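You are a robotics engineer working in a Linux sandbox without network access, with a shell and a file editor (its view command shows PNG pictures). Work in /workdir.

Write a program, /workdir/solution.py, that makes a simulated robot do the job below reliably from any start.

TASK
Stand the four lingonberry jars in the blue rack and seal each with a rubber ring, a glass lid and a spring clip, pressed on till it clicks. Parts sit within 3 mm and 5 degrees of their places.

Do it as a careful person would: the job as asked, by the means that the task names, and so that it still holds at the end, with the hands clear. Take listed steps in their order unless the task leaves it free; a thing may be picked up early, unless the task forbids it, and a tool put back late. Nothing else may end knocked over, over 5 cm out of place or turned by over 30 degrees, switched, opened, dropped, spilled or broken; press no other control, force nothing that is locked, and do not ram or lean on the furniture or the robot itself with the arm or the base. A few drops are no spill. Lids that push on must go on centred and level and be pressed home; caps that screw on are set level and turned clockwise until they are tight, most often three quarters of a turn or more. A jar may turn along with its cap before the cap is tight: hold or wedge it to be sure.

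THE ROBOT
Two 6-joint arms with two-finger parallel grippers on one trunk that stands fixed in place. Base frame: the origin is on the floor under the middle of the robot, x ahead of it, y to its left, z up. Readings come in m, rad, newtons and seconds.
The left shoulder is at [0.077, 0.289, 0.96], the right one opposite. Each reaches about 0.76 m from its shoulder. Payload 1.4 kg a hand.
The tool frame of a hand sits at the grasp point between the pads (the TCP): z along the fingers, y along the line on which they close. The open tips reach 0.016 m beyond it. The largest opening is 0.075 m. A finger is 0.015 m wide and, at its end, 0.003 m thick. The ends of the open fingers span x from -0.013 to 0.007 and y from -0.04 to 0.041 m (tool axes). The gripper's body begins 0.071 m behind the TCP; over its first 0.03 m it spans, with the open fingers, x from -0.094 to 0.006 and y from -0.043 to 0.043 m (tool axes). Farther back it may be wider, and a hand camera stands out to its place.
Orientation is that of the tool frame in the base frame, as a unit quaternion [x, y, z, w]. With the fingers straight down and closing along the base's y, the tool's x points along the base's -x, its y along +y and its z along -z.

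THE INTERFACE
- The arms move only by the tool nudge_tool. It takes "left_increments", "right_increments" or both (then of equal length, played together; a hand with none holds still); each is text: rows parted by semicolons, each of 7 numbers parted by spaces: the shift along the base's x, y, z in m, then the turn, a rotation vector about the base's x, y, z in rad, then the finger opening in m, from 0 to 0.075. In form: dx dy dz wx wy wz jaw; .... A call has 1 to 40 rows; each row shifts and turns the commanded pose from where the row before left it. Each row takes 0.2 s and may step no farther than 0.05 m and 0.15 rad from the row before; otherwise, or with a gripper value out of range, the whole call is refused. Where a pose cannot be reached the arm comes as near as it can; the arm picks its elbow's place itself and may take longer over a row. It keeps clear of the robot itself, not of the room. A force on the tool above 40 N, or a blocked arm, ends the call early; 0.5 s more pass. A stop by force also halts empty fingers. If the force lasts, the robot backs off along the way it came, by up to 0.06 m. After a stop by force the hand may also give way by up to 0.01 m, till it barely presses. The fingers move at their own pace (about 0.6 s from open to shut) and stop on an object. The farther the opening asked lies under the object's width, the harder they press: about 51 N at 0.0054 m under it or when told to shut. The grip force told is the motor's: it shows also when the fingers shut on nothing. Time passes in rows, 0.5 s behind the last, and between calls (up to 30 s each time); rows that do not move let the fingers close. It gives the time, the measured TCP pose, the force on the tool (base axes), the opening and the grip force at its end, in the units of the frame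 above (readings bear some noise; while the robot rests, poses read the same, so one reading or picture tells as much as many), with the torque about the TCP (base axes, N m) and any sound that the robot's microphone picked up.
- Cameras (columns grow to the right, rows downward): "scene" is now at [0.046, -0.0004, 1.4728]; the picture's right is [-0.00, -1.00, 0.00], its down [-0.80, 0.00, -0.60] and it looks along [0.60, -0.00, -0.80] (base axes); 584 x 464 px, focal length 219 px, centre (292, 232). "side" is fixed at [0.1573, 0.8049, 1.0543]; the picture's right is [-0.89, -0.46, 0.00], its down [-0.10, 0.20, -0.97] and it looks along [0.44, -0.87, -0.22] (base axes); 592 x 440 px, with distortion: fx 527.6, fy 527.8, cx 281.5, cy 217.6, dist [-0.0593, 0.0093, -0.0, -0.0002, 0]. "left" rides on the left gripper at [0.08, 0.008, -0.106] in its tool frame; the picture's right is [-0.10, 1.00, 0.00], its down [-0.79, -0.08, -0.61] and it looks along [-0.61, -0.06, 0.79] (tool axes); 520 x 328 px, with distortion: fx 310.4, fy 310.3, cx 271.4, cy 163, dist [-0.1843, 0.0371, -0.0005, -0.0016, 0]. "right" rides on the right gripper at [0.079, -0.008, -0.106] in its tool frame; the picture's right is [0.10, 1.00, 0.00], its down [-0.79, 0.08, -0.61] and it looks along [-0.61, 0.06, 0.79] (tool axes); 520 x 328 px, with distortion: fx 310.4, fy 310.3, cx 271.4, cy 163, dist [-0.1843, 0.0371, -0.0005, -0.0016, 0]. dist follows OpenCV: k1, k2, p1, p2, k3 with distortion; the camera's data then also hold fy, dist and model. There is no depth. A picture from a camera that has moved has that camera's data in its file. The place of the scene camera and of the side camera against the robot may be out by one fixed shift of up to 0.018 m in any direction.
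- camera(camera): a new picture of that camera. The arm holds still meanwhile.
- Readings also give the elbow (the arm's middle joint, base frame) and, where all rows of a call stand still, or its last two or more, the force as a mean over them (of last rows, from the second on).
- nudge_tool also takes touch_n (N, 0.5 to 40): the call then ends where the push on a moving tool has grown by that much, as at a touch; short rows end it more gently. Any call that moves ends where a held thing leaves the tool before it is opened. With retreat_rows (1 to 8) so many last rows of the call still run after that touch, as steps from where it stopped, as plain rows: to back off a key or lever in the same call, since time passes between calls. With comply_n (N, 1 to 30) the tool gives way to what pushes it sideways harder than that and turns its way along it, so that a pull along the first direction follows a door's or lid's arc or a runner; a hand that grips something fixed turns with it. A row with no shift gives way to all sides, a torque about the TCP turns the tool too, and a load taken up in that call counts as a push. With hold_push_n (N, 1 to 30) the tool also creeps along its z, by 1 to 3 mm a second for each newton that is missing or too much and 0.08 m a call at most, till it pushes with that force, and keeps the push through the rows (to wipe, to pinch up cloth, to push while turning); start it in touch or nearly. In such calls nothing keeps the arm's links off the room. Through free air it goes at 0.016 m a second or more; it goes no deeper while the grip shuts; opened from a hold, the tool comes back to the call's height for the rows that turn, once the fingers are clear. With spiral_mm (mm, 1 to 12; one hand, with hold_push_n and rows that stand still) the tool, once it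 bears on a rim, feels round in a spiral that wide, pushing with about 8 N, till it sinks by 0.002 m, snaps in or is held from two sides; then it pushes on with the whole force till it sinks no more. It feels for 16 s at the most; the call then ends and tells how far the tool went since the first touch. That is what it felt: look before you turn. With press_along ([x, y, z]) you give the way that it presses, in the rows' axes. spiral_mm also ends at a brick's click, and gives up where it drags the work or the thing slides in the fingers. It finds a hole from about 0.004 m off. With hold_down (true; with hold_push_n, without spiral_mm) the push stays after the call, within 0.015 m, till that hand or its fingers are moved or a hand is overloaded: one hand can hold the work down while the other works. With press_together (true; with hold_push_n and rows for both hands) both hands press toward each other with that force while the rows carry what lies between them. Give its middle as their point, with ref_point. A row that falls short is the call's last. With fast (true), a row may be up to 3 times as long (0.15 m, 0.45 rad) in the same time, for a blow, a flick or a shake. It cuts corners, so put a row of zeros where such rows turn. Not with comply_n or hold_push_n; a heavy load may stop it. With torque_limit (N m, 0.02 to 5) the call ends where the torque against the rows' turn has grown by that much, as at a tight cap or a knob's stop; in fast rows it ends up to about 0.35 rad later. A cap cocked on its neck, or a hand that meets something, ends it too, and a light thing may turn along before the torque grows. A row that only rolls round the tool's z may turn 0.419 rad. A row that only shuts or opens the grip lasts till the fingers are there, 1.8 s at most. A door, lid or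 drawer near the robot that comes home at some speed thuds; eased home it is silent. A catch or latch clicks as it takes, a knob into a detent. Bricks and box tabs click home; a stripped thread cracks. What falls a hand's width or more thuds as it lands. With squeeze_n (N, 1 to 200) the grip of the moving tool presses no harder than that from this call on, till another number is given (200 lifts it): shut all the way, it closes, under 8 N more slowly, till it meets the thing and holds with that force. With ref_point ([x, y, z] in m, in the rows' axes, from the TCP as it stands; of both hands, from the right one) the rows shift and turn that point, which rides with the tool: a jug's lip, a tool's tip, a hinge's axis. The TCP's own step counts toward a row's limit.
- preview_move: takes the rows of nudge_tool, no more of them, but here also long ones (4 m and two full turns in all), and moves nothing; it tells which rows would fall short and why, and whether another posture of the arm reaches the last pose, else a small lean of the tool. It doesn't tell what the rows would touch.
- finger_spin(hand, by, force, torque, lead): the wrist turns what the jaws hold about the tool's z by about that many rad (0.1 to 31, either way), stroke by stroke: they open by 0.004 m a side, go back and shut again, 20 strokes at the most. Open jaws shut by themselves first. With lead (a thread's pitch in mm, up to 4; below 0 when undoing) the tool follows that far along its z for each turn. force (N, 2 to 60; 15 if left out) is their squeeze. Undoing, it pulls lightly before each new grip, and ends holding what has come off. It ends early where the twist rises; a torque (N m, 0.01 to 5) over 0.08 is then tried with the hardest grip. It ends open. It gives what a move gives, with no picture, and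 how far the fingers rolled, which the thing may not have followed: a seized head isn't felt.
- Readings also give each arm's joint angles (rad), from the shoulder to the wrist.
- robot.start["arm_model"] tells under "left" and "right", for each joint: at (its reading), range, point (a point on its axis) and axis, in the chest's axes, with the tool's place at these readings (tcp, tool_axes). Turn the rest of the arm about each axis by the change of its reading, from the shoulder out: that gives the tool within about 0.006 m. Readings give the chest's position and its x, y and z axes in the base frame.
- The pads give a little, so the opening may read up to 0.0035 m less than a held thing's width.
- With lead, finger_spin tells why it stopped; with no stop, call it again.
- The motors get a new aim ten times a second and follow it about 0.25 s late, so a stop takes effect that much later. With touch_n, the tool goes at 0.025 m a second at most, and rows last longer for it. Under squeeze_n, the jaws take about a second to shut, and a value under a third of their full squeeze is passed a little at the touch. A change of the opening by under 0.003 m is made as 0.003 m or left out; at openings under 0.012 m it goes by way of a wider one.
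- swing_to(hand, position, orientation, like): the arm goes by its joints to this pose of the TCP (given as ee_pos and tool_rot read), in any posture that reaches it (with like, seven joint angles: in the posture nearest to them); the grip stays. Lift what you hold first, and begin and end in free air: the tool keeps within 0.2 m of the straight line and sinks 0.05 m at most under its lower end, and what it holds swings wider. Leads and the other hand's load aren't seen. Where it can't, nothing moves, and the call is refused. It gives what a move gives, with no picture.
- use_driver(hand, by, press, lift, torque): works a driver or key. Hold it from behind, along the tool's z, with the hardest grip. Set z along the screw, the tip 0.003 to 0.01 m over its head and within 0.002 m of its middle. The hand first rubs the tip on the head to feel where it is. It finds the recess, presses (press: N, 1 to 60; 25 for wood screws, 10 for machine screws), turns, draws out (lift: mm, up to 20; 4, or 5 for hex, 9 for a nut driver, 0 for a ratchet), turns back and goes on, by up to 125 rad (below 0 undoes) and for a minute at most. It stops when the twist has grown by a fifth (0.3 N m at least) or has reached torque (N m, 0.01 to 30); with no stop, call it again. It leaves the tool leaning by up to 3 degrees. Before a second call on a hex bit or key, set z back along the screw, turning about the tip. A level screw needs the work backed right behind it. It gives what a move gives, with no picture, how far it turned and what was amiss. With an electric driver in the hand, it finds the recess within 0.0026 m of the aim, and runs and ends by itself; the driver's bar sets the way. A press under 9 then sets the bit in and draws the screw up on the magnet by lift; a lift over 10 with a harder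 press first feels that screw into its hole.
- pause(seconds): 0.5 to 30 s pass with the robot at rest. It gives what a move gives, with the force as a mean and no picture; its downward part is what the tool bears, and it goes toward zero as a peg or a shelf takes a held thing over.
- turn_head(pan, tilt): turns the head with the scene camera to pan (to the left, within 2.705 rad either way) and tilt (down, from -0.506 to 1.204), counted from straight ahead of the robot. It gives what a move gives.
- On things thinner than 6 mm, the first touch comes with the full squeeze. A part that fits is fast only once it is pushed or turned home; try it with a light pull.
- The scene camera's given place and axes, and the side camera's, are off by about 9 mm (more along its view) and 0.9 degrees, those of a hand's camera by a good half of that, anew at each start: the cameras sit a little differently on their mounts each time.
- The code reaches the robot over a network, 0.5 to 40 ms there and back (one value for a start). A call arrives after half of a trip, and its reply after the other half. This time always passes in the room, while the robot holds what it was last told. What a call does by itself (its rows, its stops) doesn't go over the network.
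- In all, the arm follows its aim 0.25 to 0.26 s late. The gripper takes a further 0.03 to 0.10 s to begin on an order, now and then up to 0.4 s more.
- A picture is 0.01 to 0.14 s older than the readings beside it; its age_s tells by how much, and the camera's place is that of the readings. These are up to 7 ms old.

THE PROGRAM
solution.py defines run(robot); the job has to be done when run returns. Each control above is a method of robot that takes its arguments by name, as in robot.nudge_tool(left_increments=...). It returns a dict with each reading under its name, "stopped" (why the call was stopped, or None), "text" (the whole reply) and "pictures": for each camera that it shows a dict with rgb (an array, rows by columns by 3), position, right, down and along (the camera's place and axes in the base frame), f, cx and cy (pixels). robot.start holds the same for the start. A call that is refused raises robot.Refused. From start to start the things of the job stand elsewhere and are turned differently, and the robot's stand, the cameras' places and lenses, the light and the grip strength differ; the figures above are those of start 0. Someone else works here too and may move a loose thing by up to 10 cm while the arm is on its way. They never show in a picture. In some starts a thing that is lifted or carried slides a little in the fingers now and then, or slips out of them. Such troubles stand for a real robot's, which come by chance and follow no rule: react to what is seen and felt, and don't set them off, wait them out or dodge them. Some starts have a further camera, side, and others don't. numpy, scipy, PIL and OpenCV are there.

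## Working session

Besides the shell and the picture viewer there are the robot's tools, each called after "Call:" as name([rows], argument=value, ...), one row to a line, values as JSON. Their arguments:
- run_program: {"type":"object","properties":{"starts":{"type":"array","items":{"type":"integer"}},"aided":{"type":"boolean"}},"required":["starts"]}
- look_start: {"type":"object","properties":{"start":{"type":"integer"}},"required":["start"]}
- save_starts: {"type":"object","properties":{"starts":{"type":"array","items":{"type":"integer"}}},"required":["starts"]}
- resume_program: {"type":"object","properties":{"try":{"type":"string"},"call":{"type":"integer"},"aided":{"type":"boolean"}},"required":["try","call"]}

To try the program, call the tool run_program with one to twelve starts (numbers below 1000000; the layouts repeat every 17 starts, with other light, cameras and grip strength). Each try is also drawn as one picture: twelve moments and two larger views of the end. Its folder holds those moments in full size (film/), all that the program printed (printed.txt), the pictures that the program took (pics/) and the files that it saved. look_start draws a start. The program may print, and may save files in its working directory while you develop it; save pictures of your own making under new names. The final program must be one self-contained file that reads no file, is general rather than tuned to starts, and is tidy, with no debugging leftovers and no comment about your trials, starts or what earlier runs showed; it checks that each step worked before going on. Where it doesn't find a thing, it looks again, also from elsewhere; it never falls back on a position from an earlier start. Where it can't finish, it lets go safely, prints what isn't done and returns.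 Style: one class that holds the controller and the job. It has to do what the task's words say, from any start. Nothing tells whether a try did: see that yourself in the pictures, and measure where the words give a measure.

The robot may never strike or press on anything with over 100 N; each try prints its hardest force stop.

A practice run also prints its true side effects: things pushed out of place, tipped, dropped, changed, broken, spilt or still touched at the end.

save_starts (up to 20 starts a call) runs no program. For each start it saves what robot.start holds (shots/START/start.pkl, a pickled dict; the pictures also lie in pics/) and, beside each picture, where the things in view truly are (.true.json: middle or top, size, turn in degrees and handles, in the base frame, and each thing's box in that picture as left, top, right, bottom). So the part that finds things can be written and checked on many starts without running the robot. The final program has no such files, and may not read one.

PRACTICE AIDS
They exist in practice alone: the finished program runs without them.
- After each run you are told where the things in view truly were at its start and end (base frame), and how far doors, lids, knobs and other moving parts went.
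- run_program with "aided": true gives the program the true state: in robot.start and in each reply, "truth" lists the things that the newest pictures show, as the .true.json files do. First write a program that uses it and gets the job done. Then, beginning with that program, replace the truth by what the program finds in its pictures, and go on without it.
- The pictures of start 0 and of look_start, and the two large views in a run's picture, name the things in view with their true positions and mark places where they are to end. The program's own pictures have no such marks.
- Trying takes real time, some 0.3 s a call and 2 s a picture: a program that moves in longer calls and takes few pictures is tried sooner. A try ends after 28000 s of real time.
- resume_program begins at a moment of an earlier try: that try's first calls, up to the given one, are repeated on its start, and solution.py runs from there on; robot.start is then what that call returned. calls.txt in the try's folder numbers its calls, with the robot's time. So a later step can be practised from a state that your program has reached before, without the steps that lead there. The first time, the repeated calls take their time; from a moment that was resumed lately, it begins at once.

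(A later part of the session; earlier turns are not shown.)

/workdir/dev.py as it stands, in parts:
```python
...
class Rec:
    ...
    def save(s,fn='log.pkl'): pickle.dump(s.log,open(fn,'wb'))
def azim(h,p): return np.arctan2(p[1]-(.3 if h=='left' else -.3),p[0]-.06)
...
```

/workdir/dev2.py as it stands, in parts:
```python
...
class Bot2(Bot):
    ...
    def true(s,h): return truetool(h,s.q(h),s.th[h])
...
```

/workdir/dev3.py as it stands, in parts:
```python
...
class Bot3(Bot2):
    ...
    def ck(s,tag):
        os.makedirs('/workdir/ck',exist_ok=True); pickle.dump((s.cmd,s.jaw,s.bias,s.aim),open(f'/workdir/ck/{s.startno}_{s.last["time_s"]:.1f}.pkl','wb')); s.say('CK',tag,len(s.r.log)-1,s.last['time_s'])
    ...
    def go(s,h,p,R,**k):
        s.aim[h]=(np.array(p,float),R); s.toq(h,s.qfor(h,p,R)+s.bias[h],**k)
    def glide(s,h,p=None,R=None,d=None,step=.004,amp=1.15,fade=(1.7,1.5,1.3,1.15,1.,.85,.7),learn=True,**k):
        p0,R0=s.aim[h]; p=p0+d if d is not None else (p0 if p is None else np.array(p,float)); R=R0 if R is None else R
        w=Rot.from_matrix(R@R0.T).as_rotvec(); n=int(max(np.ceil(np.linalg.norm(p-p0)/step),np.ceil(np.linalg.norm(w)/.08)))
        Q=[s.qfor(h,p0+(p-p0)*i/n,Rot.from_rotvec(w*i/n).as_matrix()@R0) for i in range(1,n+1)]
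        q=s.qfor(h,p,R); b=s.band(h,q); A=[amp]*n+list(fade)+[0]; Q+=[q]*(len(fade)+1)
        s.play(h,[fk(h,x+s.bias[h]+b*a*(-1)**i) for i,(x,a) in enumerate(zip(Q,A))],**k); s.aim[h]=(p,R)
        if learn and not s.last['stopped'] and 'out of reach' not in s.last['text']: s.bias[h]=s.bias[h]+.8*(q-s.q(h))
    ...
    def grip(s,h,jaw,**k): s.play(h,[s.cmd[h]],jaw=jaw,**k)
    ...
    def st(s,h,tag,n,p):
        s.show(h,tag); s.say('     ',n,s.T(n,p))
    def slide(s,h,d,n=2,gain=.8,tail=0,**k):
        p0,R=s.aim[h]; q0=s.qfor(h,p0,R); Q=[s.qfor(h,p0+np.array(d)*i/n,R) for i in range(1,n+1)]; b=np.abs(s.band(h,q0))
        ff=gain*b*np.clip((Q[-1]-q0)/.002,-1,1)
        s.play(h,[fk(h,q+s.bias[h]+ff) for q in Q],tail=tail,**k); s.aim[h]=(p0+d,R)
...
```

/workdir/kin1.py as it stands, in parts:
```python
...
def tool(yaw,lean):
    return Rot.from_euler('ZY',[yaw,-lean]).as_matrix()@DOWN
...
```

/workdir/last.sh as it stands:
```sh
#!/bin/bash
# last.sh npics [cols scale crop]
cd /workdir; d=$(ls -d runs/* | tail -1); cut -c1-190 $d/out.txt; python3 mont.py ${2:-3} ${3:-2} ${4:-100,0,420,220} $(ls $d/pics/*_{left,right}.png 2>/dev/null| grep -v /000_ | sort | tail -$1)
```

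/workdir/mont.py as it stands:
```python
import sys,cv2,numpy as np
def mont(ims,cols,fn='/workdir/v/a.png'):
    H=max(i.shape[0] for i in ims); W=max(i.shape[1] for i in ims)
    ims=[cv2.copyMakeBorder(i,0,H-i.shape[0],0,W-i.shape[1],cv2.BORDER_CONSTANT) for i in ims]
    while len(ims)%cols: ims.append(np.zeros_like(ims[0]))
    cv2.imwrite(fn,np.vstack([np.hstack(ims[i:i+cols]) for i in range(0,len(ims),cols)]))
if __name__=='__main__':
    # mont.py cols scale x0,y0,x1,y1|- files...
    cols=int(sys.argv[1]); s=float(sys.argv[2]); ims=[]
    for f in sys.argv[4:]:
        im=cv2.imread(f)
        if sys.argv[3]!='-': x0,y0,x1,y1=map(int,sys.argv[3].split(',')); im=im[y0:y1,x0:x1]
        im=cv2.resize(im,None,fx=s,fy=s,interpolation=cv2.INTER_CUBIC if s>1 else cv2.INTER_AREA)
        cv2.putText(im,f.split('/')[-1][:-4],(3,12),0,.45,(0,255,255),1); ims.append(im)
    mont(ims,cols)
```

View /workdir/v/a.png

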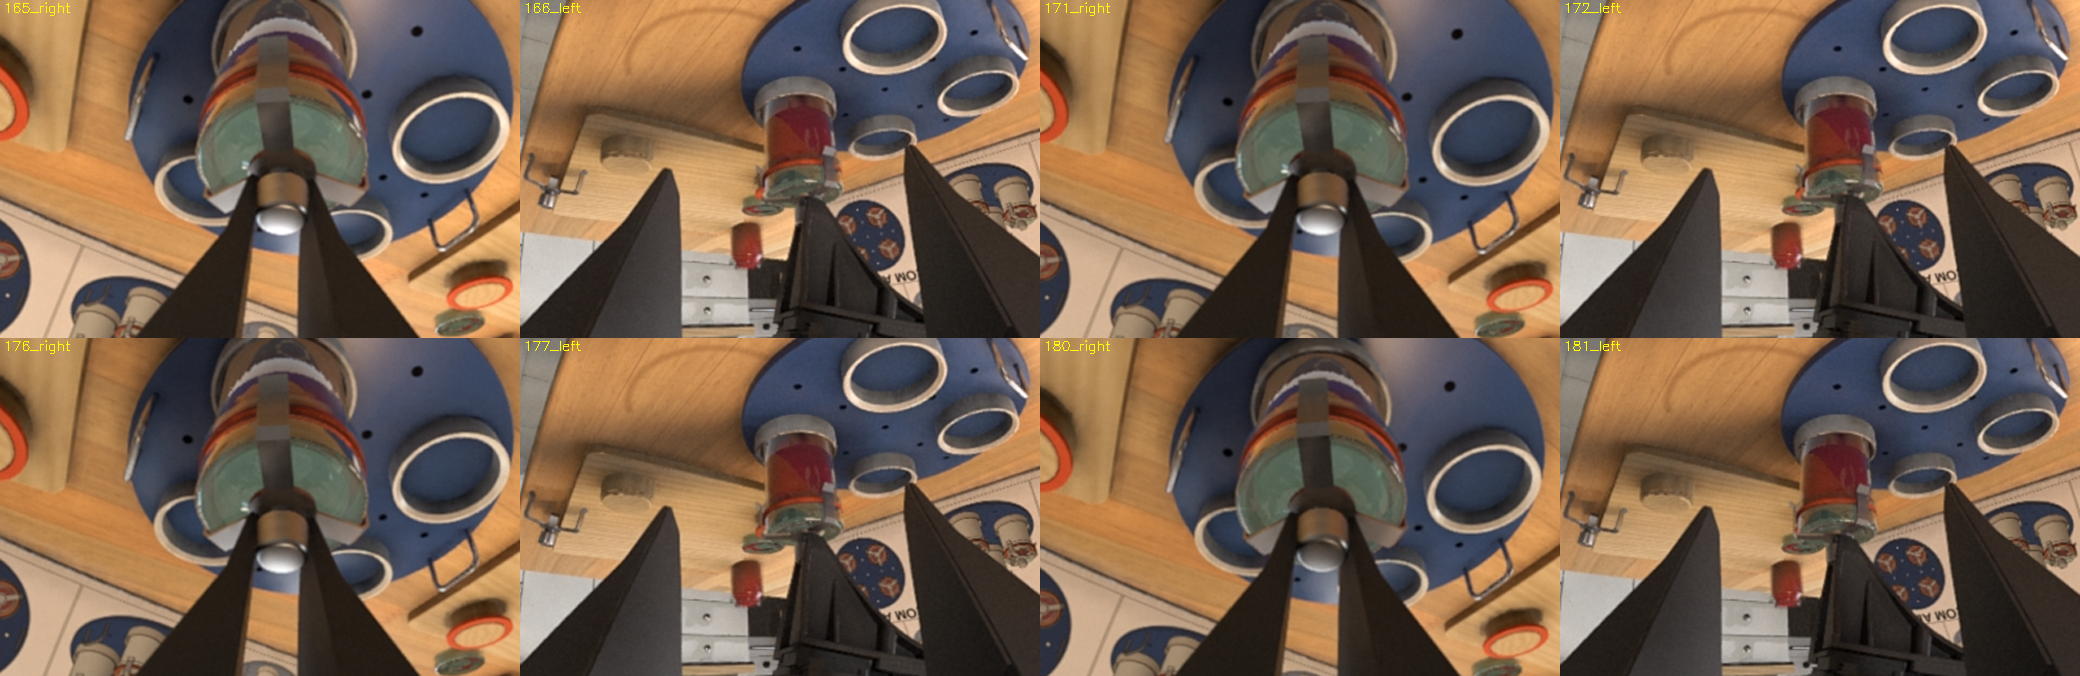

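```bash
cd /workdir; cat runs/026_start0/out.txt | cut -c1-150 | head -8; cat lay.py; python3 - <<'E'
import json,glob,numpy as np
for s in range(17):
    T={}
    for f in glob.glob(f'/workdir/shots/{s}/pics/*.true.json')+glob.glob(f'/workdir/shots/{s}/*.true.json'):
        d=json.load(open(f)); d=d if isinstance(d,list) else d.get('things',d)
        for t in d: T[(t['name'],tuple(np.round(t['centre'],2)))]=t
    rack=[t for t in T.values() if 'rack' in t['name']][0]
    o=[]
    for k in('jar','ring','lid','clip'):
        L=[]
        for t in T.values():
            if k in t['name']:
                c=t['centre']; r=min(np.hypot(c[0]-.06,c[1]-y) for y in(.3,-.3))
                L.append(f"{r*1000:.0f}"+(f"/t{t['tilt']}" if t.get('tilt') else ''))
        o.append(k+' '+' '.join(sorted(L)))
    a=np.radians(rack['yaw']); W=[np.array(rack['centre'][:2])+.0707*np.array([np.cos(a+np.pi/4+i*np.pi/2),np.sin(a+np.pi/4+i*np.pi/2)]) for i in range(4)]
    print(s,rack['centre'][:2],rack['yaw'],'wells',sorted(int(1000*min(np.hypot(c[0]-.06,c[1]-y) for y in(.3,-.3))) for c in W),'|',' | '.join(o))
E
```

```text
clip 129.7 [ 0.4382 -0.2523  0.7961] [  7.1 -11.4  -0.1] err [-1.2 -0.  -0.9] F [-1.5, -0.4, -0.2] w 0.0143 47.7  
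      clip ([0.441, -0.244, 0.773], -11.0, 0)
clip 131.1 [ 0.4406 -0.2523  0.9162] [  7.1 -11.4  -0. ] err [ 1.2 -0.1 -0.8] F [-0.1, 0.4, -2.9] w 0.0143 47.5  
      clip ([0.443, -0.244, 0.893], -11.0, 0)
hover 137.2 [ 0.4662 -0.1201  0.8856] [ 23.8 -11.4  -0. ] err [-0.4  1.  -0.9] F [8.1, 2.3, 0.8] w 0.0143 48.0  
      clip ([0.467, -0.115, 0.862], 6.0, 0)
hover 139.8 [ 0.4655 -0.1203  0.8832] [ 23.9 -11.5  -0. ] err [-0.5  0.6  0.7] F [-1.8, -1.1, -1.0] w 0.0143 48.2  
      clip ([0.466, -0.113, 0.86], 6.0, 0)
import json,glob,pickle,sys
import numpy as np
def things(s):
    T=[]
    for f in sorted(glob.glob(f'shots/{s}/pics/*.true.json')):
        for t in json.load(open(f))['things']:
            if not any(t['name']==u['name'] and t['centre']==u['centre'] for u in T): T.append(t)
    return sorted(T,key=lambda t:(t['name'],t['centre'][1]))
if __name__=='__main__':
  for s in sys.argv[1:]:
    d=pickle.load(open(f'shots/{s}/start.pkl','rb'))
    print('==',s,list(d['pictures']),d['left_ee_pos'],d['right_ee_pos'],d['chest position'],d['head pan, tilt'])
    for t in things(s):
        print('  ',t['name'][:8],t['centre'],t['size'],t['yaw'],t['tilt'],t['foot_top_z'], {k:v for k,v in t.items() if k not in('name','centre','size','yaw','tilt','foot_top_z','box')} or '')
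0 [0.513, -0.068] -87.0 wells [443, 488, 538, 575] | jar 335 369 595 619/t87 | ring 314/t12 324 371 415 416 494 528 | lid 416 445 518 587 | clip 314/t12 415 416
1 [0.395, -0.014] -100.0 wells [370, 390, 439, 478] | jar 226 349/t88 423 427 | ring 223 251 259 337 340 412 418 | lid 330 332 437 442 | clip 223 337 340
2 [0.43, 0.096] -98.0 wells [359, 398, 456, 487] | jar 342/t87 362 513 539 | ring 318/t12 323 386 389 414 493 539 | lid 415 461 491 567/t14 | clip 318/t12 389 414
3 [0.401, 0.039] -87.0 wells [358, 410, 440, 489] | jar 250/t87 268 393 488 | ring 249 249 262 324 335 410 415 | lid 302 358 438 507 | clip 249 324 335
4 [0.392, -0.046] -90.0 wells [348, 408, 433, 483] | jar 240 284 327 518/t88 | ring 236 286 318 364 405 411 435 | lid 209 441 475/t15 496/t13 | clip 318 364 411
5 [0.268, -0.004] -93.0 wells [293, 298, 352, 365] | jar 236 260 438/t14 475/t87 | ring 194 206 222 290 305 364 378 | lid 305 321 332 389 | clip 194 290 305
6 [0.425, -0.11] 82.0 wells [341, 405, 428, 481] | jar 254 384/t87 478 542 | ring 262 285 342 414 432 481 555 | lid 339 362 403 467 | clip 285 414 555
7 [0.443, 0.04] 80.0 wells [397, 441, 492, 508] | jar 299 355 597 630/t87 | ring 337 362 398 428 505 520 522 | lid 418 456/t21 501 523 | clip 398 428 520
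8 [0.389, -0.016] -85.0 wells [365, 385, 451, 456] | jar 225 257 435 511 | ring 183/t11 229 259 316 331 393 418 | lid 326 336/t18 382 418 | clip 183/t11 316 331
9 [0.476, -0.114] -95.0 wells [388, 441, 479, 524] | jar 291 397 545 613/t14 | ring 322 401 403 476 480 491 550 | lid 419 468 559/t17 571/t16 | clip 403 476 480
10 [0.501, -0.092] -90.0 wells [421, 468, 515, 554] | jar 333 456/t88 540 606 | ring 330 387 414 470 490 500 542 | lid 424 512 529 608 | clip 414 470 490
11 [0.406, -0.072] -88.0 wells [346, 403, 436, 483] | jar 200 238 450 515/t87 | ring 223 235 286 325 364 403 435 | lid 327 334 405 422 | clip 223 325 364
12 [0.407, -0.065] -94.0 wells [349, 416, 433, 489] | jar 227 240 401 498 | ring 189/t12 226 286 316 347 394 435 | lid 316 340 448/t16 512 | clip 189/t12 316 347
13 [0.445, -0.052] -87.0 wells [390, 444, 481, 525] | jar 253 271 451 565 | ring 262 271/t11 328 351 354 432 481 | lid 366 376 489/t18 567 | clip 271/t11 351 354
14 [0.479, -0.063] 179.0 wells [413, 468, 503, 550] | jar 323 349/t88 500 527 | ring 302/t12 337 379 415 429 507 534 | lid 414 435 458 558/t17 | clip 302/t12 415 429
15 [0.504, 0.046] -91.0 wells [444, 492, 535, 574] | jar 331 357 502 522 | ring 307 312 362 404 448 482 522 | lid 436 437 597 612 | clip 307 404 448
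16 [0.428, -0.056] -94.0 wells [371, 438, 456, 511] | jar 406/t87 424 448 474 | ring 284 291 328 375 418 453 481 | lid 246/t18 500/t20 531 576 | clip 291 375 418
```

```bash
cd /workdir && cat runs/026_start0/out.txt | cut -c1-170 | tail -32; python3 kin1.py | head -60 | tail -38; python3 lay.py 0 | cut -c1-150
```

```text
      clip ([0.466, -0.113, 0.86], 6.0, 0)
[ 0.4667 -0.1193  0.86  ]
CK clip above 16 139.8
down 141.3 [ 0.4659 -0.1205  0.8792] [ 24.  -11.4  -0.1] err [-0.1  0.4  0.8] F [-1.6, -0.5, -1.1] w 0.0143 48.2  
      clip ([0.466, -0.113, 0.856], 6.0, 0)
down 142.8 [ 0.4651 -0.1206  0.8747] [ 23.8 -11.4  -0. ] err [-0.8  0.3  0.2] F [-4.3, -2.2, -0.6] w 0.0143 47.8  
      clip ([0.466, -0.113, 0.851], 6.0, 0)
down 144.4 [ 0.4652 -0.1212  0.8708] [ 23.9 -11.4   0. ] err [-0.8 -0.3  0.3] F [-3.7, -0.8, -0.6] w 0.0143 47.2  
      clip ([0.465, -0.113, 0.847], 6.0, 0)
down 145.9 [ 0.4656 -0.1201  0.8678] [ 24.1 -11.5   0.1] err [-0.4  0.8  1.3] F [-7.6, -3.6, -1.2] w 0.0143 47.6  
      clip ([0.466, -0.113, 0.844], 6.0, 0)
down 147.5 [ 0.466  -0.1201  0.8639] [ 23.9 -11.7   0. ] err [0.  0.8 1.4] F [0.7, 1.3, 1.8] w 0.0143 47.8  
      clip ([0.467, -0.113, 0.84], 6.0, 1)
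down 149.0 [ 0.4658 -0.1204  0.8598] [ 23.9 -11.6   0.2] err [-0.2  0.5  1.4] F [-2.5, -0.6, -0.4] w 0.0143 47.6  
      clip ([0.466, -0.113, 0.836], 6.0, 1)
down 150.6 [ 0.4665 -0.1208  0.8575] [ 23.8 -11.7   0.2] err [0.5 0.1 3.1] F [-0.6, 0.4, 0.9] w 0.0143 47.5  
      clip ([0.467, -0.113, 0.834], 6.0, 1)
down 152.1 [ 0.4653 -0.1213  0.8516] [ 23.9 -11.4   0. ] err [-0.7 -0.4  1.1] F [3.2, 1.2, 1.7] w 0.0143 47.1  
      clip ([0.466, -0.115, 0.828], 6.0, 0)
down 153.6 [ 0.4658 -0.1213  0.8508] [ 23.7 -11.4  -0. ] err [-0.2 -0.4  4.3] F [7.8, 2.5, 2.9] w 0.0143 47.3  
      clip ([0.466, -0.115, 0.827], 6.0, 0)
down 155.2 [ 0.4651 -0.1214  0.8499] [ 23.7 -11.7   0.1] err [-0.9 -0.5  7.5] F [1.0, 0.4, 3.0] w 0.0143 47.8  
      clip ([0.466, -0.115, 0.827], 6.0, 0)
down 156.7 [ 0.4656 -0.1217  0.8499] [ 23.6 -11.7   0.1] err [-0.4 -0.8 11.4] F [1.0, 0.5, 4.6] w 0.0143 47.6  
      clip ([0.466, -0.115, 0.827], 6.0, 0)
down 158.4 [ 0.4659 -0.122   0.8497] [ 23.6 -11.9   0.1] err [-0.1 -1.1 15.3] F [6.3, 2.8, 6.6] w 0.0143 47.9  
      clip ([0.466, -0.115, 0.827], 6.0, 0)
down 160.0 [ 0.4659 -0.1219  0.8492] [ 23.7 -12.2   0. ] err [-0.  -1.  18.8] F [-4.8, -1.8, 6.7] w 0.0143 47.3  
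      clip ([0.466, -0.115, 0.827], 6.0, 0)
down 161.5 [ 0.4659 -0.1219  0.8488] [ 23.7 -12.4   0. ] err [-0.1 -1.  22.4] F [-4.5, -2.1, 8.3] w 0.0143 47.3  
      clip ([0.466, -0.114, 0.827], 6.0, 0)
CK pressed 40 161.5
        0   15   30   45   60   75   90  105  120  135  150  165  180
 -40  300  305  320  345  390  440  490  545  600  310    0    0    0
 -30  350  355  370  395  425  460  500  545  590    0    0    0    0
 -20  400  405  415  430  455  480  510  545  575    0    0    0    0
 -10  440  445  450  460  475  495  520  540  565    0    0    0    0
   0  480  480  485  495  500  510  525  535  470    0    0    0    0
  10  525  525  525  525  525  525  525  525    0    0    0    0    0
  15  545  545  540  540  535  530  525  520    0    0    0    0    0
  20  565  565  560  555  545  535  525  510    0    0    0    0    0
  25  585  585  580  570  555  540  520  505    0    0    0    0    0
  30  605  605  595  580  565  540  520  495    0    0    0    0    0
  40  645  640  630  610  580  545  510    0    0    0    0    0    0
z 0.82 max radius; rows lean, cols yaw rel. azimuth
        0   15   30   45   60   75   90  105  120  135  150  165  180
 -40    0    0    0  315  365  425  490  545  600  310    0    0    0
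 -30  320  325  340  370  405  455  500  540  585    0    0    0    0
 -20  375  380  395  415  445  475  505  540  570    0    0    0    0
 -10  430  435  440  455  470  490  510  535  555    0    0    0    0
   0  470  475  475  485  490  500  515  525  470    0    0    0    0
  10  515  515  515  515  515  515  515  515    0    0    0    0    0
  15  535  535  530  530  525  520  515  510    0    0    0    0    0
  20  555  555  550  545  535  525  515  505    0    0    0    0    0
  25  580  575  570  560  545  530  510  495    0    0    0    0    0
  30  600  595  590  575  555  535  510  480    0    0    0    0    0
  40  640  635  625  605  575  540  505    0    0    0    0    0    0
z 0.88 max radius; rows lean, cols yaw rel. azimuth
        0   15   30   45   60   75   90  105  120  135  150  165  180
 -40    0    0    0    0  315  385  470  535  590  310    0    0    0
 -30    0    0    0  325  365  425  485  530  575    0    0    0    0
 -20  335  340  355  380  410  450  490  525  560    0    0    0    0
 -10  400  400  410  425  445  470  495  520  540    0    0    0    0
   0  455  455  460  465  475  485  500  510  470    0    0    0    0
  10  495  495  495  495  495  500  500  495    0    0    0    0    0
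  15  520  515  515  510  510  505  500  485    0    0    0    0    0
  20  540  540  535  530  520  510  495  475    0    0    0    0    0
  25  565  560  555  545  530  515  495  460    0    0    0    0    0
  30  585  580  575  560  540  515  490  445    0    0    0    0    0
  40  630  625  610  590  560  525  480    0    0    0    0    0    0
== 0 ['scene', 'right', 'left', 'side'] [0.3107, 0.11, 0.9565] [0.2558, -0.4697, 0.9936] [-0.0002, 0.0, 0.9598] [-0.005, 0.934]
   glass li [0.478, -0.454, 0.756] [0.056, 0.056, 0.013] -87.0 0 [0.75, 0.763] 
   glass li [0.578, -0.322, 0.756] [0.056, 0.056, 0.013] 74.0 0 [0.75, 0.763] 
   glass li [0.64, 0.208, 0.746] [0.056, 0.056, 0.013] -118.0 0 [0.74, 0.753] 
   glass li [0.475, 0.33, 0.756] [0.056, 0.056, 0.013] -90.0 0 [0.75, 0.763] 
   lingonbe [0.393, -0.459, 0.786] [0.058, 0.058, 0.073] -87.0 0 [0.75, 0.823] 
   lingonbe [0.636, -0.449, 0.776] [0.058, 0.058, 0.073] 135.0 0 [0.74, 0.813] 
   lingonbe [0.678, 0.33, 0.768] [0.058, 0.058, 0.073] 80.0 87 [0.726, 0.81] 
   lingonbe [0.392, 0.347, 0.786] [0.058, 0.058, 0.073] -90.0 0 [0.75, 0.823] 
   preservi [0.513, -0.068, 0.759] [0.22, 0.22, 0.039] -87.0 0 [0.74, 0.779] 
   rubber r [0.381, -0.259, 0.767] [0.058, 0.058, 0.003] -87.0 0 [0.766, 0.769] 
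   rubber r [0.551, -0.249, 0.767] [0.058, 0.058, 0.003] -87.0 0 [0.766, 0.769] 
   rubber r [0.56, 0.13, 0.767] [0.058, 0.058, 0.003] -90.0 0 [0.766, 0.769] 
   rubber r [0.39, 0.13, 0.767] [0.058, 0.058, 0.003] -90.0 0 [0.766, 0.769] 
   spring c [0.472, -0.251, 0.772] [0.064, 0.056, 0.045] -62.0 0 [0.75, 0.795] 
   spring c [0.359, 0.205, 0.77] [0.064, 0.056, 0.045] -115.0 12 [0.739, 0.801] 
   spring c [0.468, 0.217, 0.772] [0.064, 0.056, 0.045] 122.0 0 [0.75, 0.795] 
```

```bash
cd /workdir && python3 lay.py 1 | cut -c1-150; cat cal2.py | head -60; python3 mont.py 2 1.6 - shots/1/pics/*scene.png shots/0/pics/*scene.png
```

```text
== 1 ['scene', 'right', 'left', 'side'] [0.3565, 0.1759, 0.9583] [0.3482, -0.1867, 0.9582] [0.0, 0.0001, 0.9601] [0.096, 1.117]
   glass li [0.375, -0.4, 0.756] [0.056, 0.056, 0.013] -90.0 0 [0.75, 0.763] 
   glass li [0.496, -0.264, 0.756] [0.056, 0.056, 0.013] 50.0 0 [0.75, 0.763] 
   glass li [0.361, 0.161, 0.756] [0.056, 0.056, 0.013] 85.0 0 [0.75, 0.763] 
   glass li [0.499, 0.248, 0.756] [0.056, 0.056, 0.013] 28.0 0 [0.75, 0.763] 
   lingonbe [0.476, -0.397, 0.786] [0.058, 0.058, 0.073] 101.0 0 [0.75, 0.823] 
   lingonbe [0.272, -0.379, 0.786] [0.058, 0.058, 0.073] 162.0 0 [0.75, 0.823] 
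   lingonbe [0.47, 0.406, 0.786] [0.058, 0.058, 0.073] -69.0 0 [0.75, 0.823] 
   lingonbe [0.353, 0.49, 0.768] [0.058, 0.058, 0.073] 1.0 88 [0.727, 0.808] 
   preservi [0.395, -0.014, 0.759] [0.22, 0.22, 0.039] -100.0 0 [0.74, 0.779] 
   rubber r [0.46, -0.2, 0.767] [0.058, 0.058, 0.003] -90.0 0 [0.766, 0.769] 
   rubber r [0.29, -0.2, 0.767] [0.058, 0.058, 0.003] -90.0 0 [0.766, 0.769] 
   rubber r [0.46, 0.18, 0.767] [0.058, 0.058, 0.003] -90.0 0 [0.766, 0.769] 
   rubber r [0.29, 0.18, 0.767] [0.058, 0.058, 0.003] -90.0 0 [0.766, 0.769] 
   spring c [0.381, -0.197, 0.772] [0.064, 0.056, 0.045] -65.0 0 [0.75, 0.795] 
   spring c [0.4, 0.286, 0.772] [0.064, 0.056, 0.045] 87.0 0 [0.75, 0.795] 
   spring c [0.283, 0.302, 0.772] [0.064, 0.056, 0.045] -13.0 0 [0.75, 0.795] 
# offline calibration for dev: joint offsets + compliance, mount from fingers
from vis0 import *
from dev import *
J6=[0,1,3,4,5,6]
def frames(h,q):
    sg=1 if h=='left' else -1
    s=q[1]+q[3]-np.pi/2; a=s+q[4]-np.pi/2; az=-sg*q[0]; Rz=Rot.from_euler('z',az).as_matrix(); b=np.array([.06,.3*sg,.96])
    p1=np.array([.02,0,0]); p3=p1+L1*np.array([np.sin(q[1]),0,np.cos(q[1])]); p4=p3+L2*np.array([np.cos(A2-s),0,np.sin(A2-s)]); p5=p4-L3*np.array([np.sin(a),0,np.cos(a)])
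    p,R=fk(h,q); y=Rz[:,1]
    P=np.array([b,b+Rz@p1,b+Rz@p3,b+Rz@p4,b+Rz@p5,b+Rz@p5])
    A=np.array([[0,0,-sg],y,y,y,sg*Rz@np.array([np.cos(a),0,-np.sin(a)]),-sg*R[:,2]])
    return P,A,p,R
def grav(h,q):
    P,A,p,R=frames(h,q)
    ms=[(1.3,(P[1]+P[2])/2,1),(1.0,(P[2]+P[3])/2,2),(.45,P[4],3),(.9,P[4]+R@np.array([0,0,.06]),5)]
    return np.array([sum(m*np.cross(c-P[j],[0,0,-9.81])@A[j] for m,c,l in ms if l>=j) for j in range(6)])
def dq(h,q,th):
    o=np.zeros(7); o[J6]=th[:6]+th[6:12]*grav(h,q)/10; return o
def truetool(h,q,th):
    p,R=fk(h,q+dq(h,q,th)); return p+th[12:15],R
MOUNT={('005_start0','left'):[-8.1,.4,12.1,-1.1,.1,.3],('005_start0','right'):[-4.1,-1.9,14.4,-.4,.8,-.3],('005_start1','left'):[-4,-3.9,-2.5,.1,-.2,.2],('005_start1','right'):[-6.3,.1,12.7,-.2,0,.1]}
def truecam(h,pic,r,th):
    c=Cam(pic); p=np.array(r[h+'_ee_pos']); R=Rot.from_quat(r[h+'_tool_rot']).as_matrix()
    q=ik(h,p,R)[0]; pt,Rt=truetool(h,q,th)
    cR=Rot.from_rotvec(th[18:21]).as_matrix()@R.T@c.R; cc=R.T@(c.c-p)+th[15:18]
    c.R=Rt@cR; c.c=pt+Rt@cc; return c
if __name__=='__main__':
  V=pickle.load(open('cal0.pkl','rb')); out={}
  for (run,h),m in MOUNT.items():
    W=[v for v in V if v['run']==run and v['h']==h]; m=np.array(m)*np.r_[[1e-3]*3,[1/57.3]*3]
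    def res(th):
        o=[]
        for v in W:
            r=v['r']; c=v['cam']; p=np.array(r[h+'_ee_pos']); R=Rot.from_quat(r[h+'_tool_rot']).as_matrix(); pt,Rt=truetool(h,ik(h,p,R)[0],th)
            cR=Rt@Rot.from_rotvec(th[18:21]).as_matrix()@R.T@c.R; cc=pt+Rt@(R.T@(c.c-p)+th[15:18]); t=c.moved(v['x'])
            w=Rot.from_matrix(t.R@cR.T).as_rotvec(); o.append(np.r_[(t.c-cc+np.cross(w,np.r_[v['rk'][:2],.75]-cc))/.0007,w/.003])
        return np.r_[np.ravel(o),th[:6]/.03,th[6:12]/.06,th[12:15]/.003,(th[15:18]-m[:3])/.0005,(th[18:]-m[3:])/.003]
    s=least_squares(res,np.zeros(21)); out[run[4:],h]=s.x; print(run,h,(s.x*1e3).round(1),s.fun[:-21].reshape(-1,6).std(0).round(2))
  pickle.dump(out,open('cal2.pkl','wb'))
```

View /workdir/v/a.png

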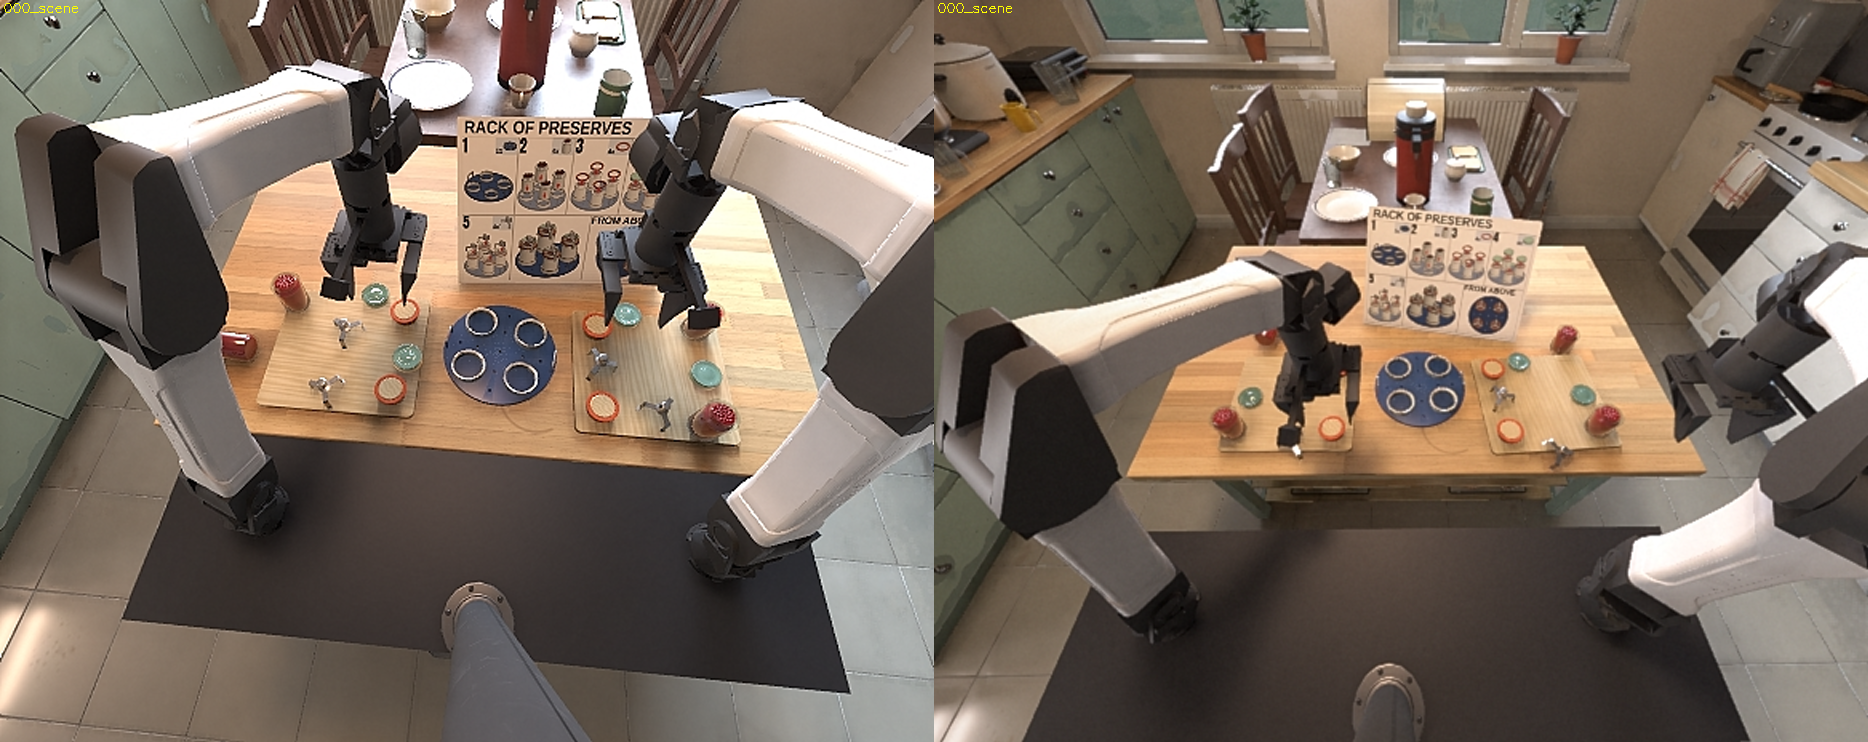

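```bash
cd /workdir && sed -i 's|if robot.start\[.time_s.\]>0 and os.path.exists(fn): s.cmd,s.jaw,s.bias,s.aim=pickle.load(open(fn,.rb.))|if robot.start["time_s"]>0:\n            import glob; fn=min(glob.glob(f"/workdir/ck/{start}_*.pkl"),key=lambda f:abs(float(f.split("_")[-1][:-4])-robot.start["time_s"])); s.say("resume",robot.start["time_s"],fn); s.cmd,s.jaw,s.bias,s.aim=pickle.load(open(fn,"rb"))|' dev3.py && sed -n 4,10p dev3.py && cat > solution.py <<'E'
import sys; sys.path.insert(0,'/workdir')
from dev3 import *
Z=np.array([0,0,1.])
def run(robot):
    rec=Rec(robot); b=Bot3(rec,1); h='left'
    try:
        jar=np.array([.353,.49,.768]); 
        R=tool(azim(h,jar),.2); b.go(h,jar+Z*.13,R); b.cam(h)
        R=tool(np.radians(90),0); b.go(h,jar+Z*.08,R); b.glide(h); b.cam(h); b.st(h,'above','jar',jar); b.ck('above')
    finally: rec.save()
E
```

```text
class Bot3(Bot2):
    def __init__(s,robot,start):
        super().__init__(robot,start); s.bias={h:np.zeros(7) for h in s.jaw}; s.aim={h:s.true(h) for h in s.jaw}
        fn=f'/workdir/ck/{start}_{robot.start["time_s"]:.1f}.pkl'; s.startno=start
        if robot.start["time_s"]>0:
            import glob; fn=min(glob.glob(f"/workdir/ck/{start}_*.pkl"),key=lambda f:abs(float(f.split("_")[-1][:-4])-robot.start["time_s"])); s.say("resume",robot.start["time_s"],fn); s.cmd,s.jaw,s.bias,s.aim=pickle.load(open(fn,"rb"))
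    def ck(s,tag):
```

Call:
run_program(starts=[1], aided=true)

```text
start 1: the program ran to its end; ended at 7 s after 5 calls; force stops 0; side effects: none; picture: runs/028_start1/film.png
truly, at the start (base frame, m): preserving rack middle [0.395, -0.014, 0.759], turned -100.0 degrees; lingonberry jar middle [0.47, 0.406, 0.786], turned -69.0 degrees; rubber ring middle [0.46, 0.18, 0.767], turned -90.0 degrees; glass lid middle [0.499, 0.248, 0.756], turned 28.0 degrees; lingonberry jar middle [0.476, -0.397, 0.786], turned 101.0 degrees; rubber ring middle [0.46, -0.2, 0.767], turned -90.0 degrees; glass lid middle [0.496, -0.264, 0.756], turned 50.0 degrees; lingonberry jar middle [0.353, 0.49, 0.768], turned 1.0 degrees; rubber ring middle [0.29, 0.18, 0.767], turned -90.0 degrees; glass lid middle [0.361, 0.161, 0.756], turned 85.0 degrees; lingonberry jar middle [0.272, -0.379, 0.786], turned 162.0 degrees; rubber ring middle [0.29, -0.2, 0.767], turned -90.0 degrees; glass lid middle [0.375, -0.4, 0.756], turned -90.0 degrees; spring clip middle [0.4, 0.286, 0.772], turned 87.0 degrees; spring clip middle [0.381, -0.197, 0.772], turned -65.0 degrees; spring clip middle [0.283, 0.302, 0.772], turned -13.0 degrees
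truly, at the end (base frame, m): preserving rack middle [0.395, -0.014, 0.759], turned -100.0 degrees; lingonberry jar middle [0.47, 0.406, 0.786], turned -69.0 degrees; rubber ring middle [0.46, 0.18, 0.767], turned -90.0 degrees; glass lid middle [0.499, 0.248, 0.756], turned 28.0 degrees; lingonberry jar middle [0.476, -0.397, 0.786], turned 101.0 degrees; rubber ring middle [0.46, -0.2, 0.767], turned -90.0 degrees; glass lid middle [0.496, -0.264, 0.756], turned 50.0 degrees; lingonberry jar middle [0.353, 0.49, 0.768], turned 1.0 degrees; rubber ring middle [0.29, 0.18, 0.767], turned -90.0 degrees; glass lid middle [0.361, 0.161, 0.756], turned 85.0 degrees; lingonberry jar middle [0.272, -0.379, 0.786], turned 162.0 degrees; rubber ring middle [0.29, -0.2, 0.767], turned -90.0 degrees; glass lid middle [0.375, -0.4, 0.756], turned -90.0 degrees; spring clip middle [0.4, 0.286, 0.772], turned 87.0 degrees; spring clip middle [0.381, -0.197, 0.772], turned -65.0 degrees; spring clip middle [0.283, 0.302, 0.772], turned -13.0 degrees
```

```bash
cd /workdir && ./last.sh 2 2 1.8 0,0,520,328; cat $(ls -d runs/* | tail -1)/calls.txt
```

```text
above 6.6 [0.3531 0.4881 0.8472] [89.7  0.2  0.3] err [ 0.1 -1.9 -0.8] F [2.0, 1.3, 1.1] w 0.075 0.1  
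      jar ([0.353, 0.49, 0.768], 1.0, 88)
CK above 5 6.6
1 2.4 s nudge_tool
2 2.4 s camera
3 4.5 s nudge_tool
4 6.6 s nudge_tool
5 6.7 s camera
```

View /workdir/v/a.png

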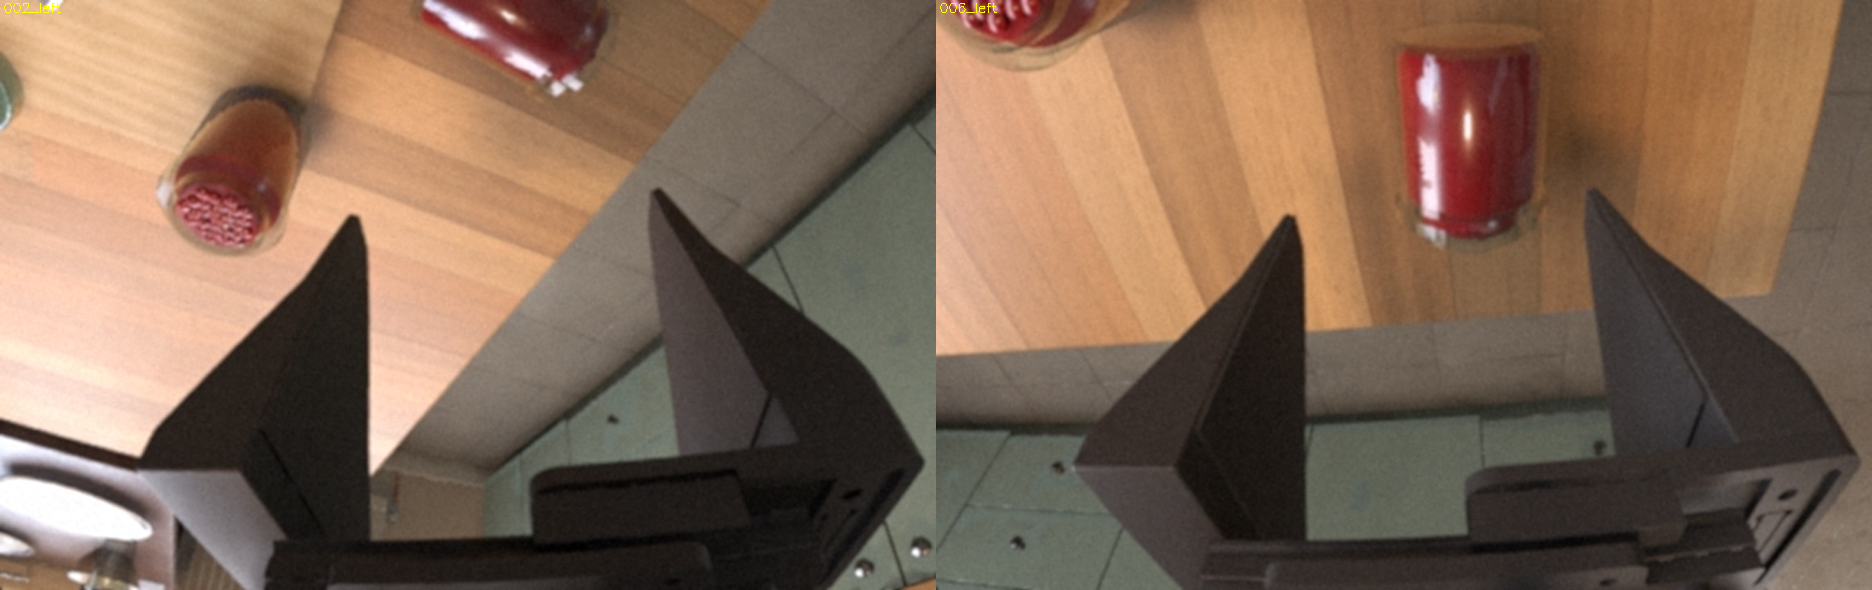

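```bash
cd /workdir && cat > solution.py <<'E'
import sys; sys.path.insert(0,'/workdir')
from dev3 import *
Z=np.array([0,0,1.])
def run(robot):
    rec=Rec(robot); b=Bot3(rec,1); h='left'
    try:
        jar=np.array([.353,.49,.768]); b.cam('scene'); b.cam(h)
        R=tool(np.radians(90),0); g=jar+np.array([0,.025,.001])-R@np.array([0,0,.004])
        b.glide(h,g+Z*.03,step=.015); b.glide(h,g,step=.008); b.st(h,'at','jar',jar); b.cam(h); b.ck('at jar')
        b.grip(h,0,squeeze_n=5); b.grip(h,0); b.st(h,'grip','jar',jar); b.cam(h)
        for i in range(6):
            b.slide(h,np.array([0,-.008,.012]),n=2); b.st(h,'up','jar',jar)
            if i%2: b.cam(h)
        for i in range(2):
            b.glide(h); b.st(h,'dither','jar',jar)
        b.cam(h); b.ck('up')
    finally: rec.save()
E
```

```text
(no output)
```

Call:
resume_program(try="028_start1", call=4, aided=true)

```text
start 1: the program ran to its end; ended at 26 s after 20 calls; force stops 0; side effects: preserve jar2 is still touched; picture: runs/029_start1/film.png
truly, at the start (base frame, m): preserving rack middle [0.395, -0.014, 0.759], turned -100.0 degrees; lingonberry jar middle [0.47, 0.406, 0.786], turned -69.0 degrees; rubber ring middle [0.46, 0.18, 0.767], turned -90.0 degrees; glass lid middle [0.499, 0.248, 0.756], turned 28.0 degrees; lingonberry jar middle [0.476, -0.397, 0.786], turned 101.0 degrees; rubber ring middle [0.46, -0.2, 0.767], turned -90.0 degrees; glass lid middle [0.496, -0.264, 0.756], turned 50.0 degrees; lingonberry jar middle [0.353, 0.49, 0.768], turned 1.0 degrees; rubber ring middle [0.29, 0.18, 0.767], turned -90.0 degrees; glass lid middle [0.361, 0.161, 0.756], turned 85.0 degrees; lingonberry jar middle [0.272, -0.379, 0.786], turned 162.0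 degrees; rubber ring middle [0.29, -0.2, 0.767], turned -90.0 degrees; glass lid middle [0.375, -0.4, 0.756], turned -90.0 degrees; spring clip middle [0.4, 0.286, 0.772], turned 87.0 degrees; spring clip middle [0.381, -0.197, 0.772], turned -65.0 degrees; spring clip middle [0.283, 0.302, 0.772], turned -13.0 degrees
truly, at the end (base frame, m): preserving rack middle [0.395, -0.014, 0.759], turned -100.0 degrees; lingonberry jar middle [0.47, 0.406, 0.786], turned -69.0 degrees; rubber ring middle [0.46, 0.18, 0.767], turned -90.0 degrees; glass lid middle [0.499, 0.248, 0.756], turned 28.0 degrees; lingonberry jar middle [0.476, -0.397, 0.786], turned 101.0 degrees; rubber ring middle [0.46, -0.2, 0.767], turned -90.0 degrees; glass lid middle [0.496, -0.264, 0.756], turned 50.0 degrees; lingonberry jar middle [0.359, 0.455, 0.815], turned 43.0 degrees; rubber ring middle [0.29, 0.18, 0.767], turned -90.0 degrees; glass lid middle [0.361, 0.161, 0.756], turned 85.0 degrees; lingonberry jar middle [0.272, -0.379, 0.786], turned 162.0 degrees; rubber ring middle [0.29, -0.2, 0.767], turned -90.0 degrees; glass lid middle [0.375, -0.4, 0.756], turned -90.0 degrees; spring clip middle [0.4, 0.286, 0.772], turned 87.0 degrees; spring clip middle [0.381, -0.197, 0.772], turned -65.0 degrees; spring clip middle [0.283, 0.302, 0.772], turned -13.0 degrees
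```

```bash
cd /workdir && ./last.sh 6 3 1.5 80,0,440,260; cat $(ls -d runs/* | tail -1)/calls.txt | tr '\n' ';'
```

```text
resume 6.6 /workdir/ck/1_6.6.pkl
at 12.6 [0.351  0.5145 0.7743] [90.  -0.1  0.2] err [-2.  -0.5  1.3] F [3.2, 2.5, 1.0] w 0.075 0.1  
      jar ([0.35, 0.488, 0.768], -7.0, 88)
CK at jar 5 12.6
grip 15.8 [0.3506 0.5141 0.7742] [89.9 -0.1  0.4] err [-2.4 -0.9  1.2] F [0.0, 0.7, 0.3] w 0.0573 7.5  
      jar ([0.357, 0.486, 0.768], -8.0, 87)
up 16.8 [0.3507 0.5065 0.7797] [89.9 -0.   0.5] err [-2.3 -0.5 -5.3] F [-0.5, -1.1, -3.3] w 0.0573 7.4  
      jar ([0.357, 0.48, 0.771], -1.0, 82)
up 17.7 [0.3513 0.4993 0.7914] [89.7  0.   0.5] err [-1.7  0.3 -5.6] F [3.0, 4.2, -2.8] w 0.0573 7.9  
      jar ([0.357, 0.475, 0.777], 16.0, 68)
up 18.7 [0.3512 0.4912 0.8029] [89.8  0.1  0.7] err [-1.8  0.2 -6.1] F [2.8, 4.5, -4.3] w 0.0573 7.2  
      jar ([0.357, 0.47, 0.781], 31.0, 51)
up 19.6 [0.3529 0.4842 0.8155] [89.9 -0.1  0.4] err [-0.1  1.2 -5.5] F [3.9, 3.7, -3.4] w 0.0573 7.5  
      jar ([0.36, 0.471, 0.787], 42.0, 27)
up 20.6 [0.3511 0.4759 0.8282] [89.9  0.   0.5] err [-1.9  0.9 -4.8] F [4.9, 2.8, -3.6] w 0.0573 6.9  
      jar ([0.358, 0.465, 0.8], 43.0, 24)
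up 21.5 [0.3518 0.4676 0.8396] [89.9 -0.1  0.3] err [-1.2  0.6 -5.4] F [4.6, 3.4, -3.1] w 0.0573 6.6  
      jar ([0.359, 0.456, 0.811], 43.0, 23)
dither 23.7 [0.3512 0.4675 0.8397] [90.2 -0.1  0.6] err [-1.8  0.5 -5.3] F [-1.2, -0.6, -2.1] w 0.0573 7.0  
      jar ([0.358, 0.455, 0.812], 43.0, 23)
dither 25.8 [0.3528 0.4668 0.8435] [89.8 -0.   0.1] err [-0.2 -0.2 -1.5] F [0.1, 0.5, -2.6] w 0.0573 6.5  
      jar ([0.359, 0.455, 0.815], 43.0, 23)
CK up 20 25.8
1 2.4 s nudge_tool;2 2.4 s camera;3 4.5 s nudge_tool;4 6.6 s nudge_tool;5 6.7 s camera;6 6.7 s camera;7 9.6 s nudge_tool;8 12.6 s nudge_tool;9 12.6 s camera;10 15.0 s nudge_tool;11 15.8 s nudge_tool;12 15.8 s camera;13 16.8 s nudge_tool;14 17.7 s nudge_tool;15 17.8 s camera;16 18.7 s nudge_tool;17 19.6 s nudge_tool;18 19.6 s camera;19 20.6 s nudge_tool;20 21.5 s nudge_tool;21 21.5 s camera;22 23.7 s nudge_tool;23 25.8 s nudge_tool;24 25.8 s camera;
```

View /workdir/v/a.png

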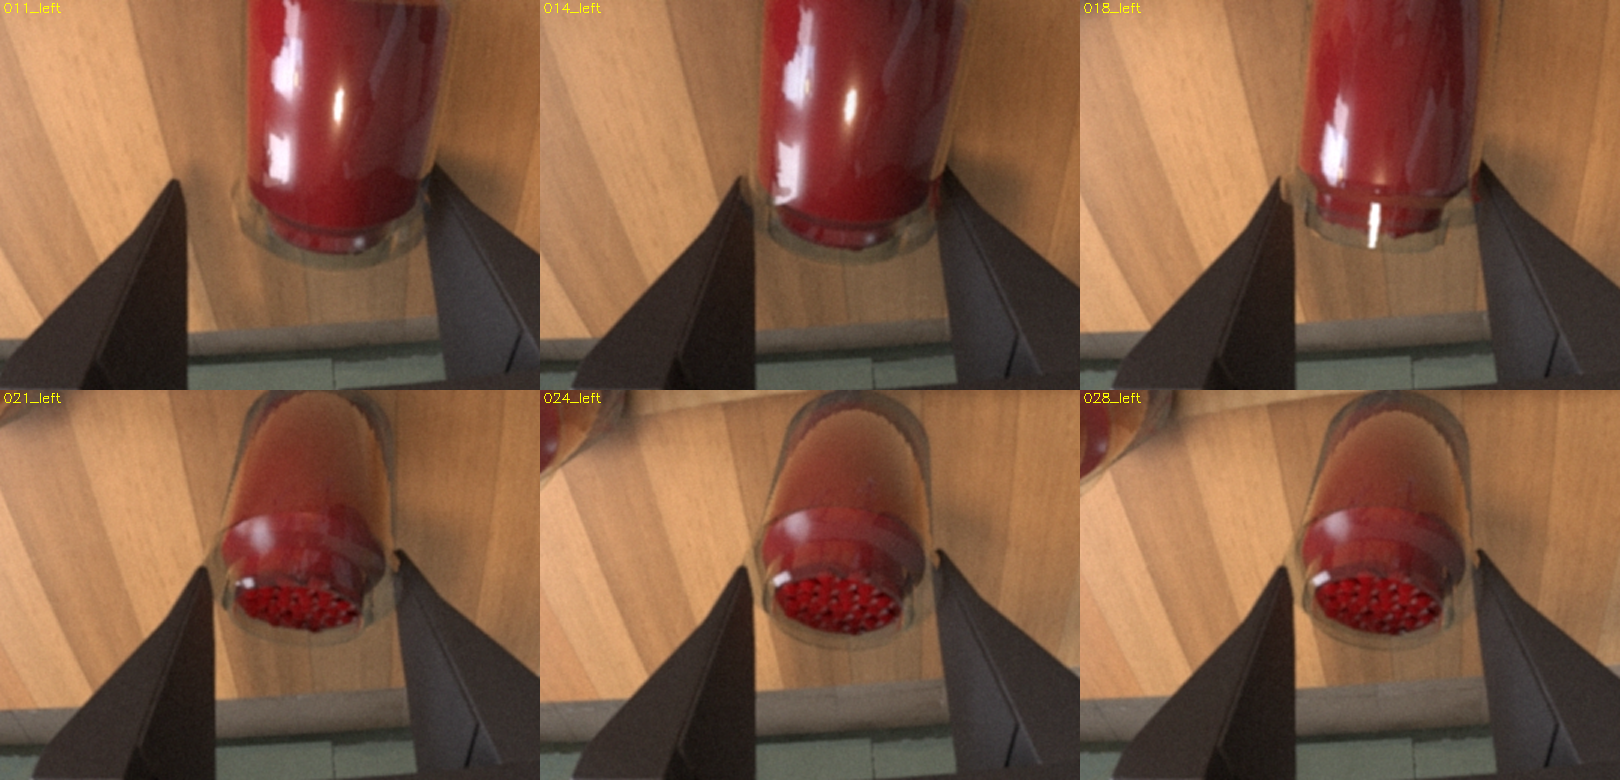

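```bash
cd /workdir; cat > solution.py <<'E'
import sys; sys.path.insert(0,'/workdir')
from dev3 import *
Z=np.array([0,0,1.])
def run(robot):
    rec=Rec(robot); b=Bot3(rec,1); h='left'
    try:
        jar=np.array([.353,.49,.768]); b.cam('scene'); b.cam(h); p,R=b.aim[h]
        P=lambda y,z: np.array([p[0],y,z])-R@np.array([0,0,.004])
        b.glide(h,P(.51,.825),step=.015); b.st(h,'over','jar',jar)
        b.glide(h,P(.51,.800),learn=False,fade=(1,)); b.st(h,'touch','jar',jar); b.cam(h)
        for y,z in((.502,.799),(.494,.798),(.486,.796),(.48,.795)):
            b.glide(h,P(y,z),learn=False,fade=(1,)); b.st(h,'arc','jar',jar)
        b.cam(h)
        b.grip(h,.075); b.st(h,'open','jar',jar); b.cam(h); b.slide(h,Z*.06); b.st(h,'up','jar',jar); b.cam(h)
    finally: rec.save()
E
```

```text
(no output)
```

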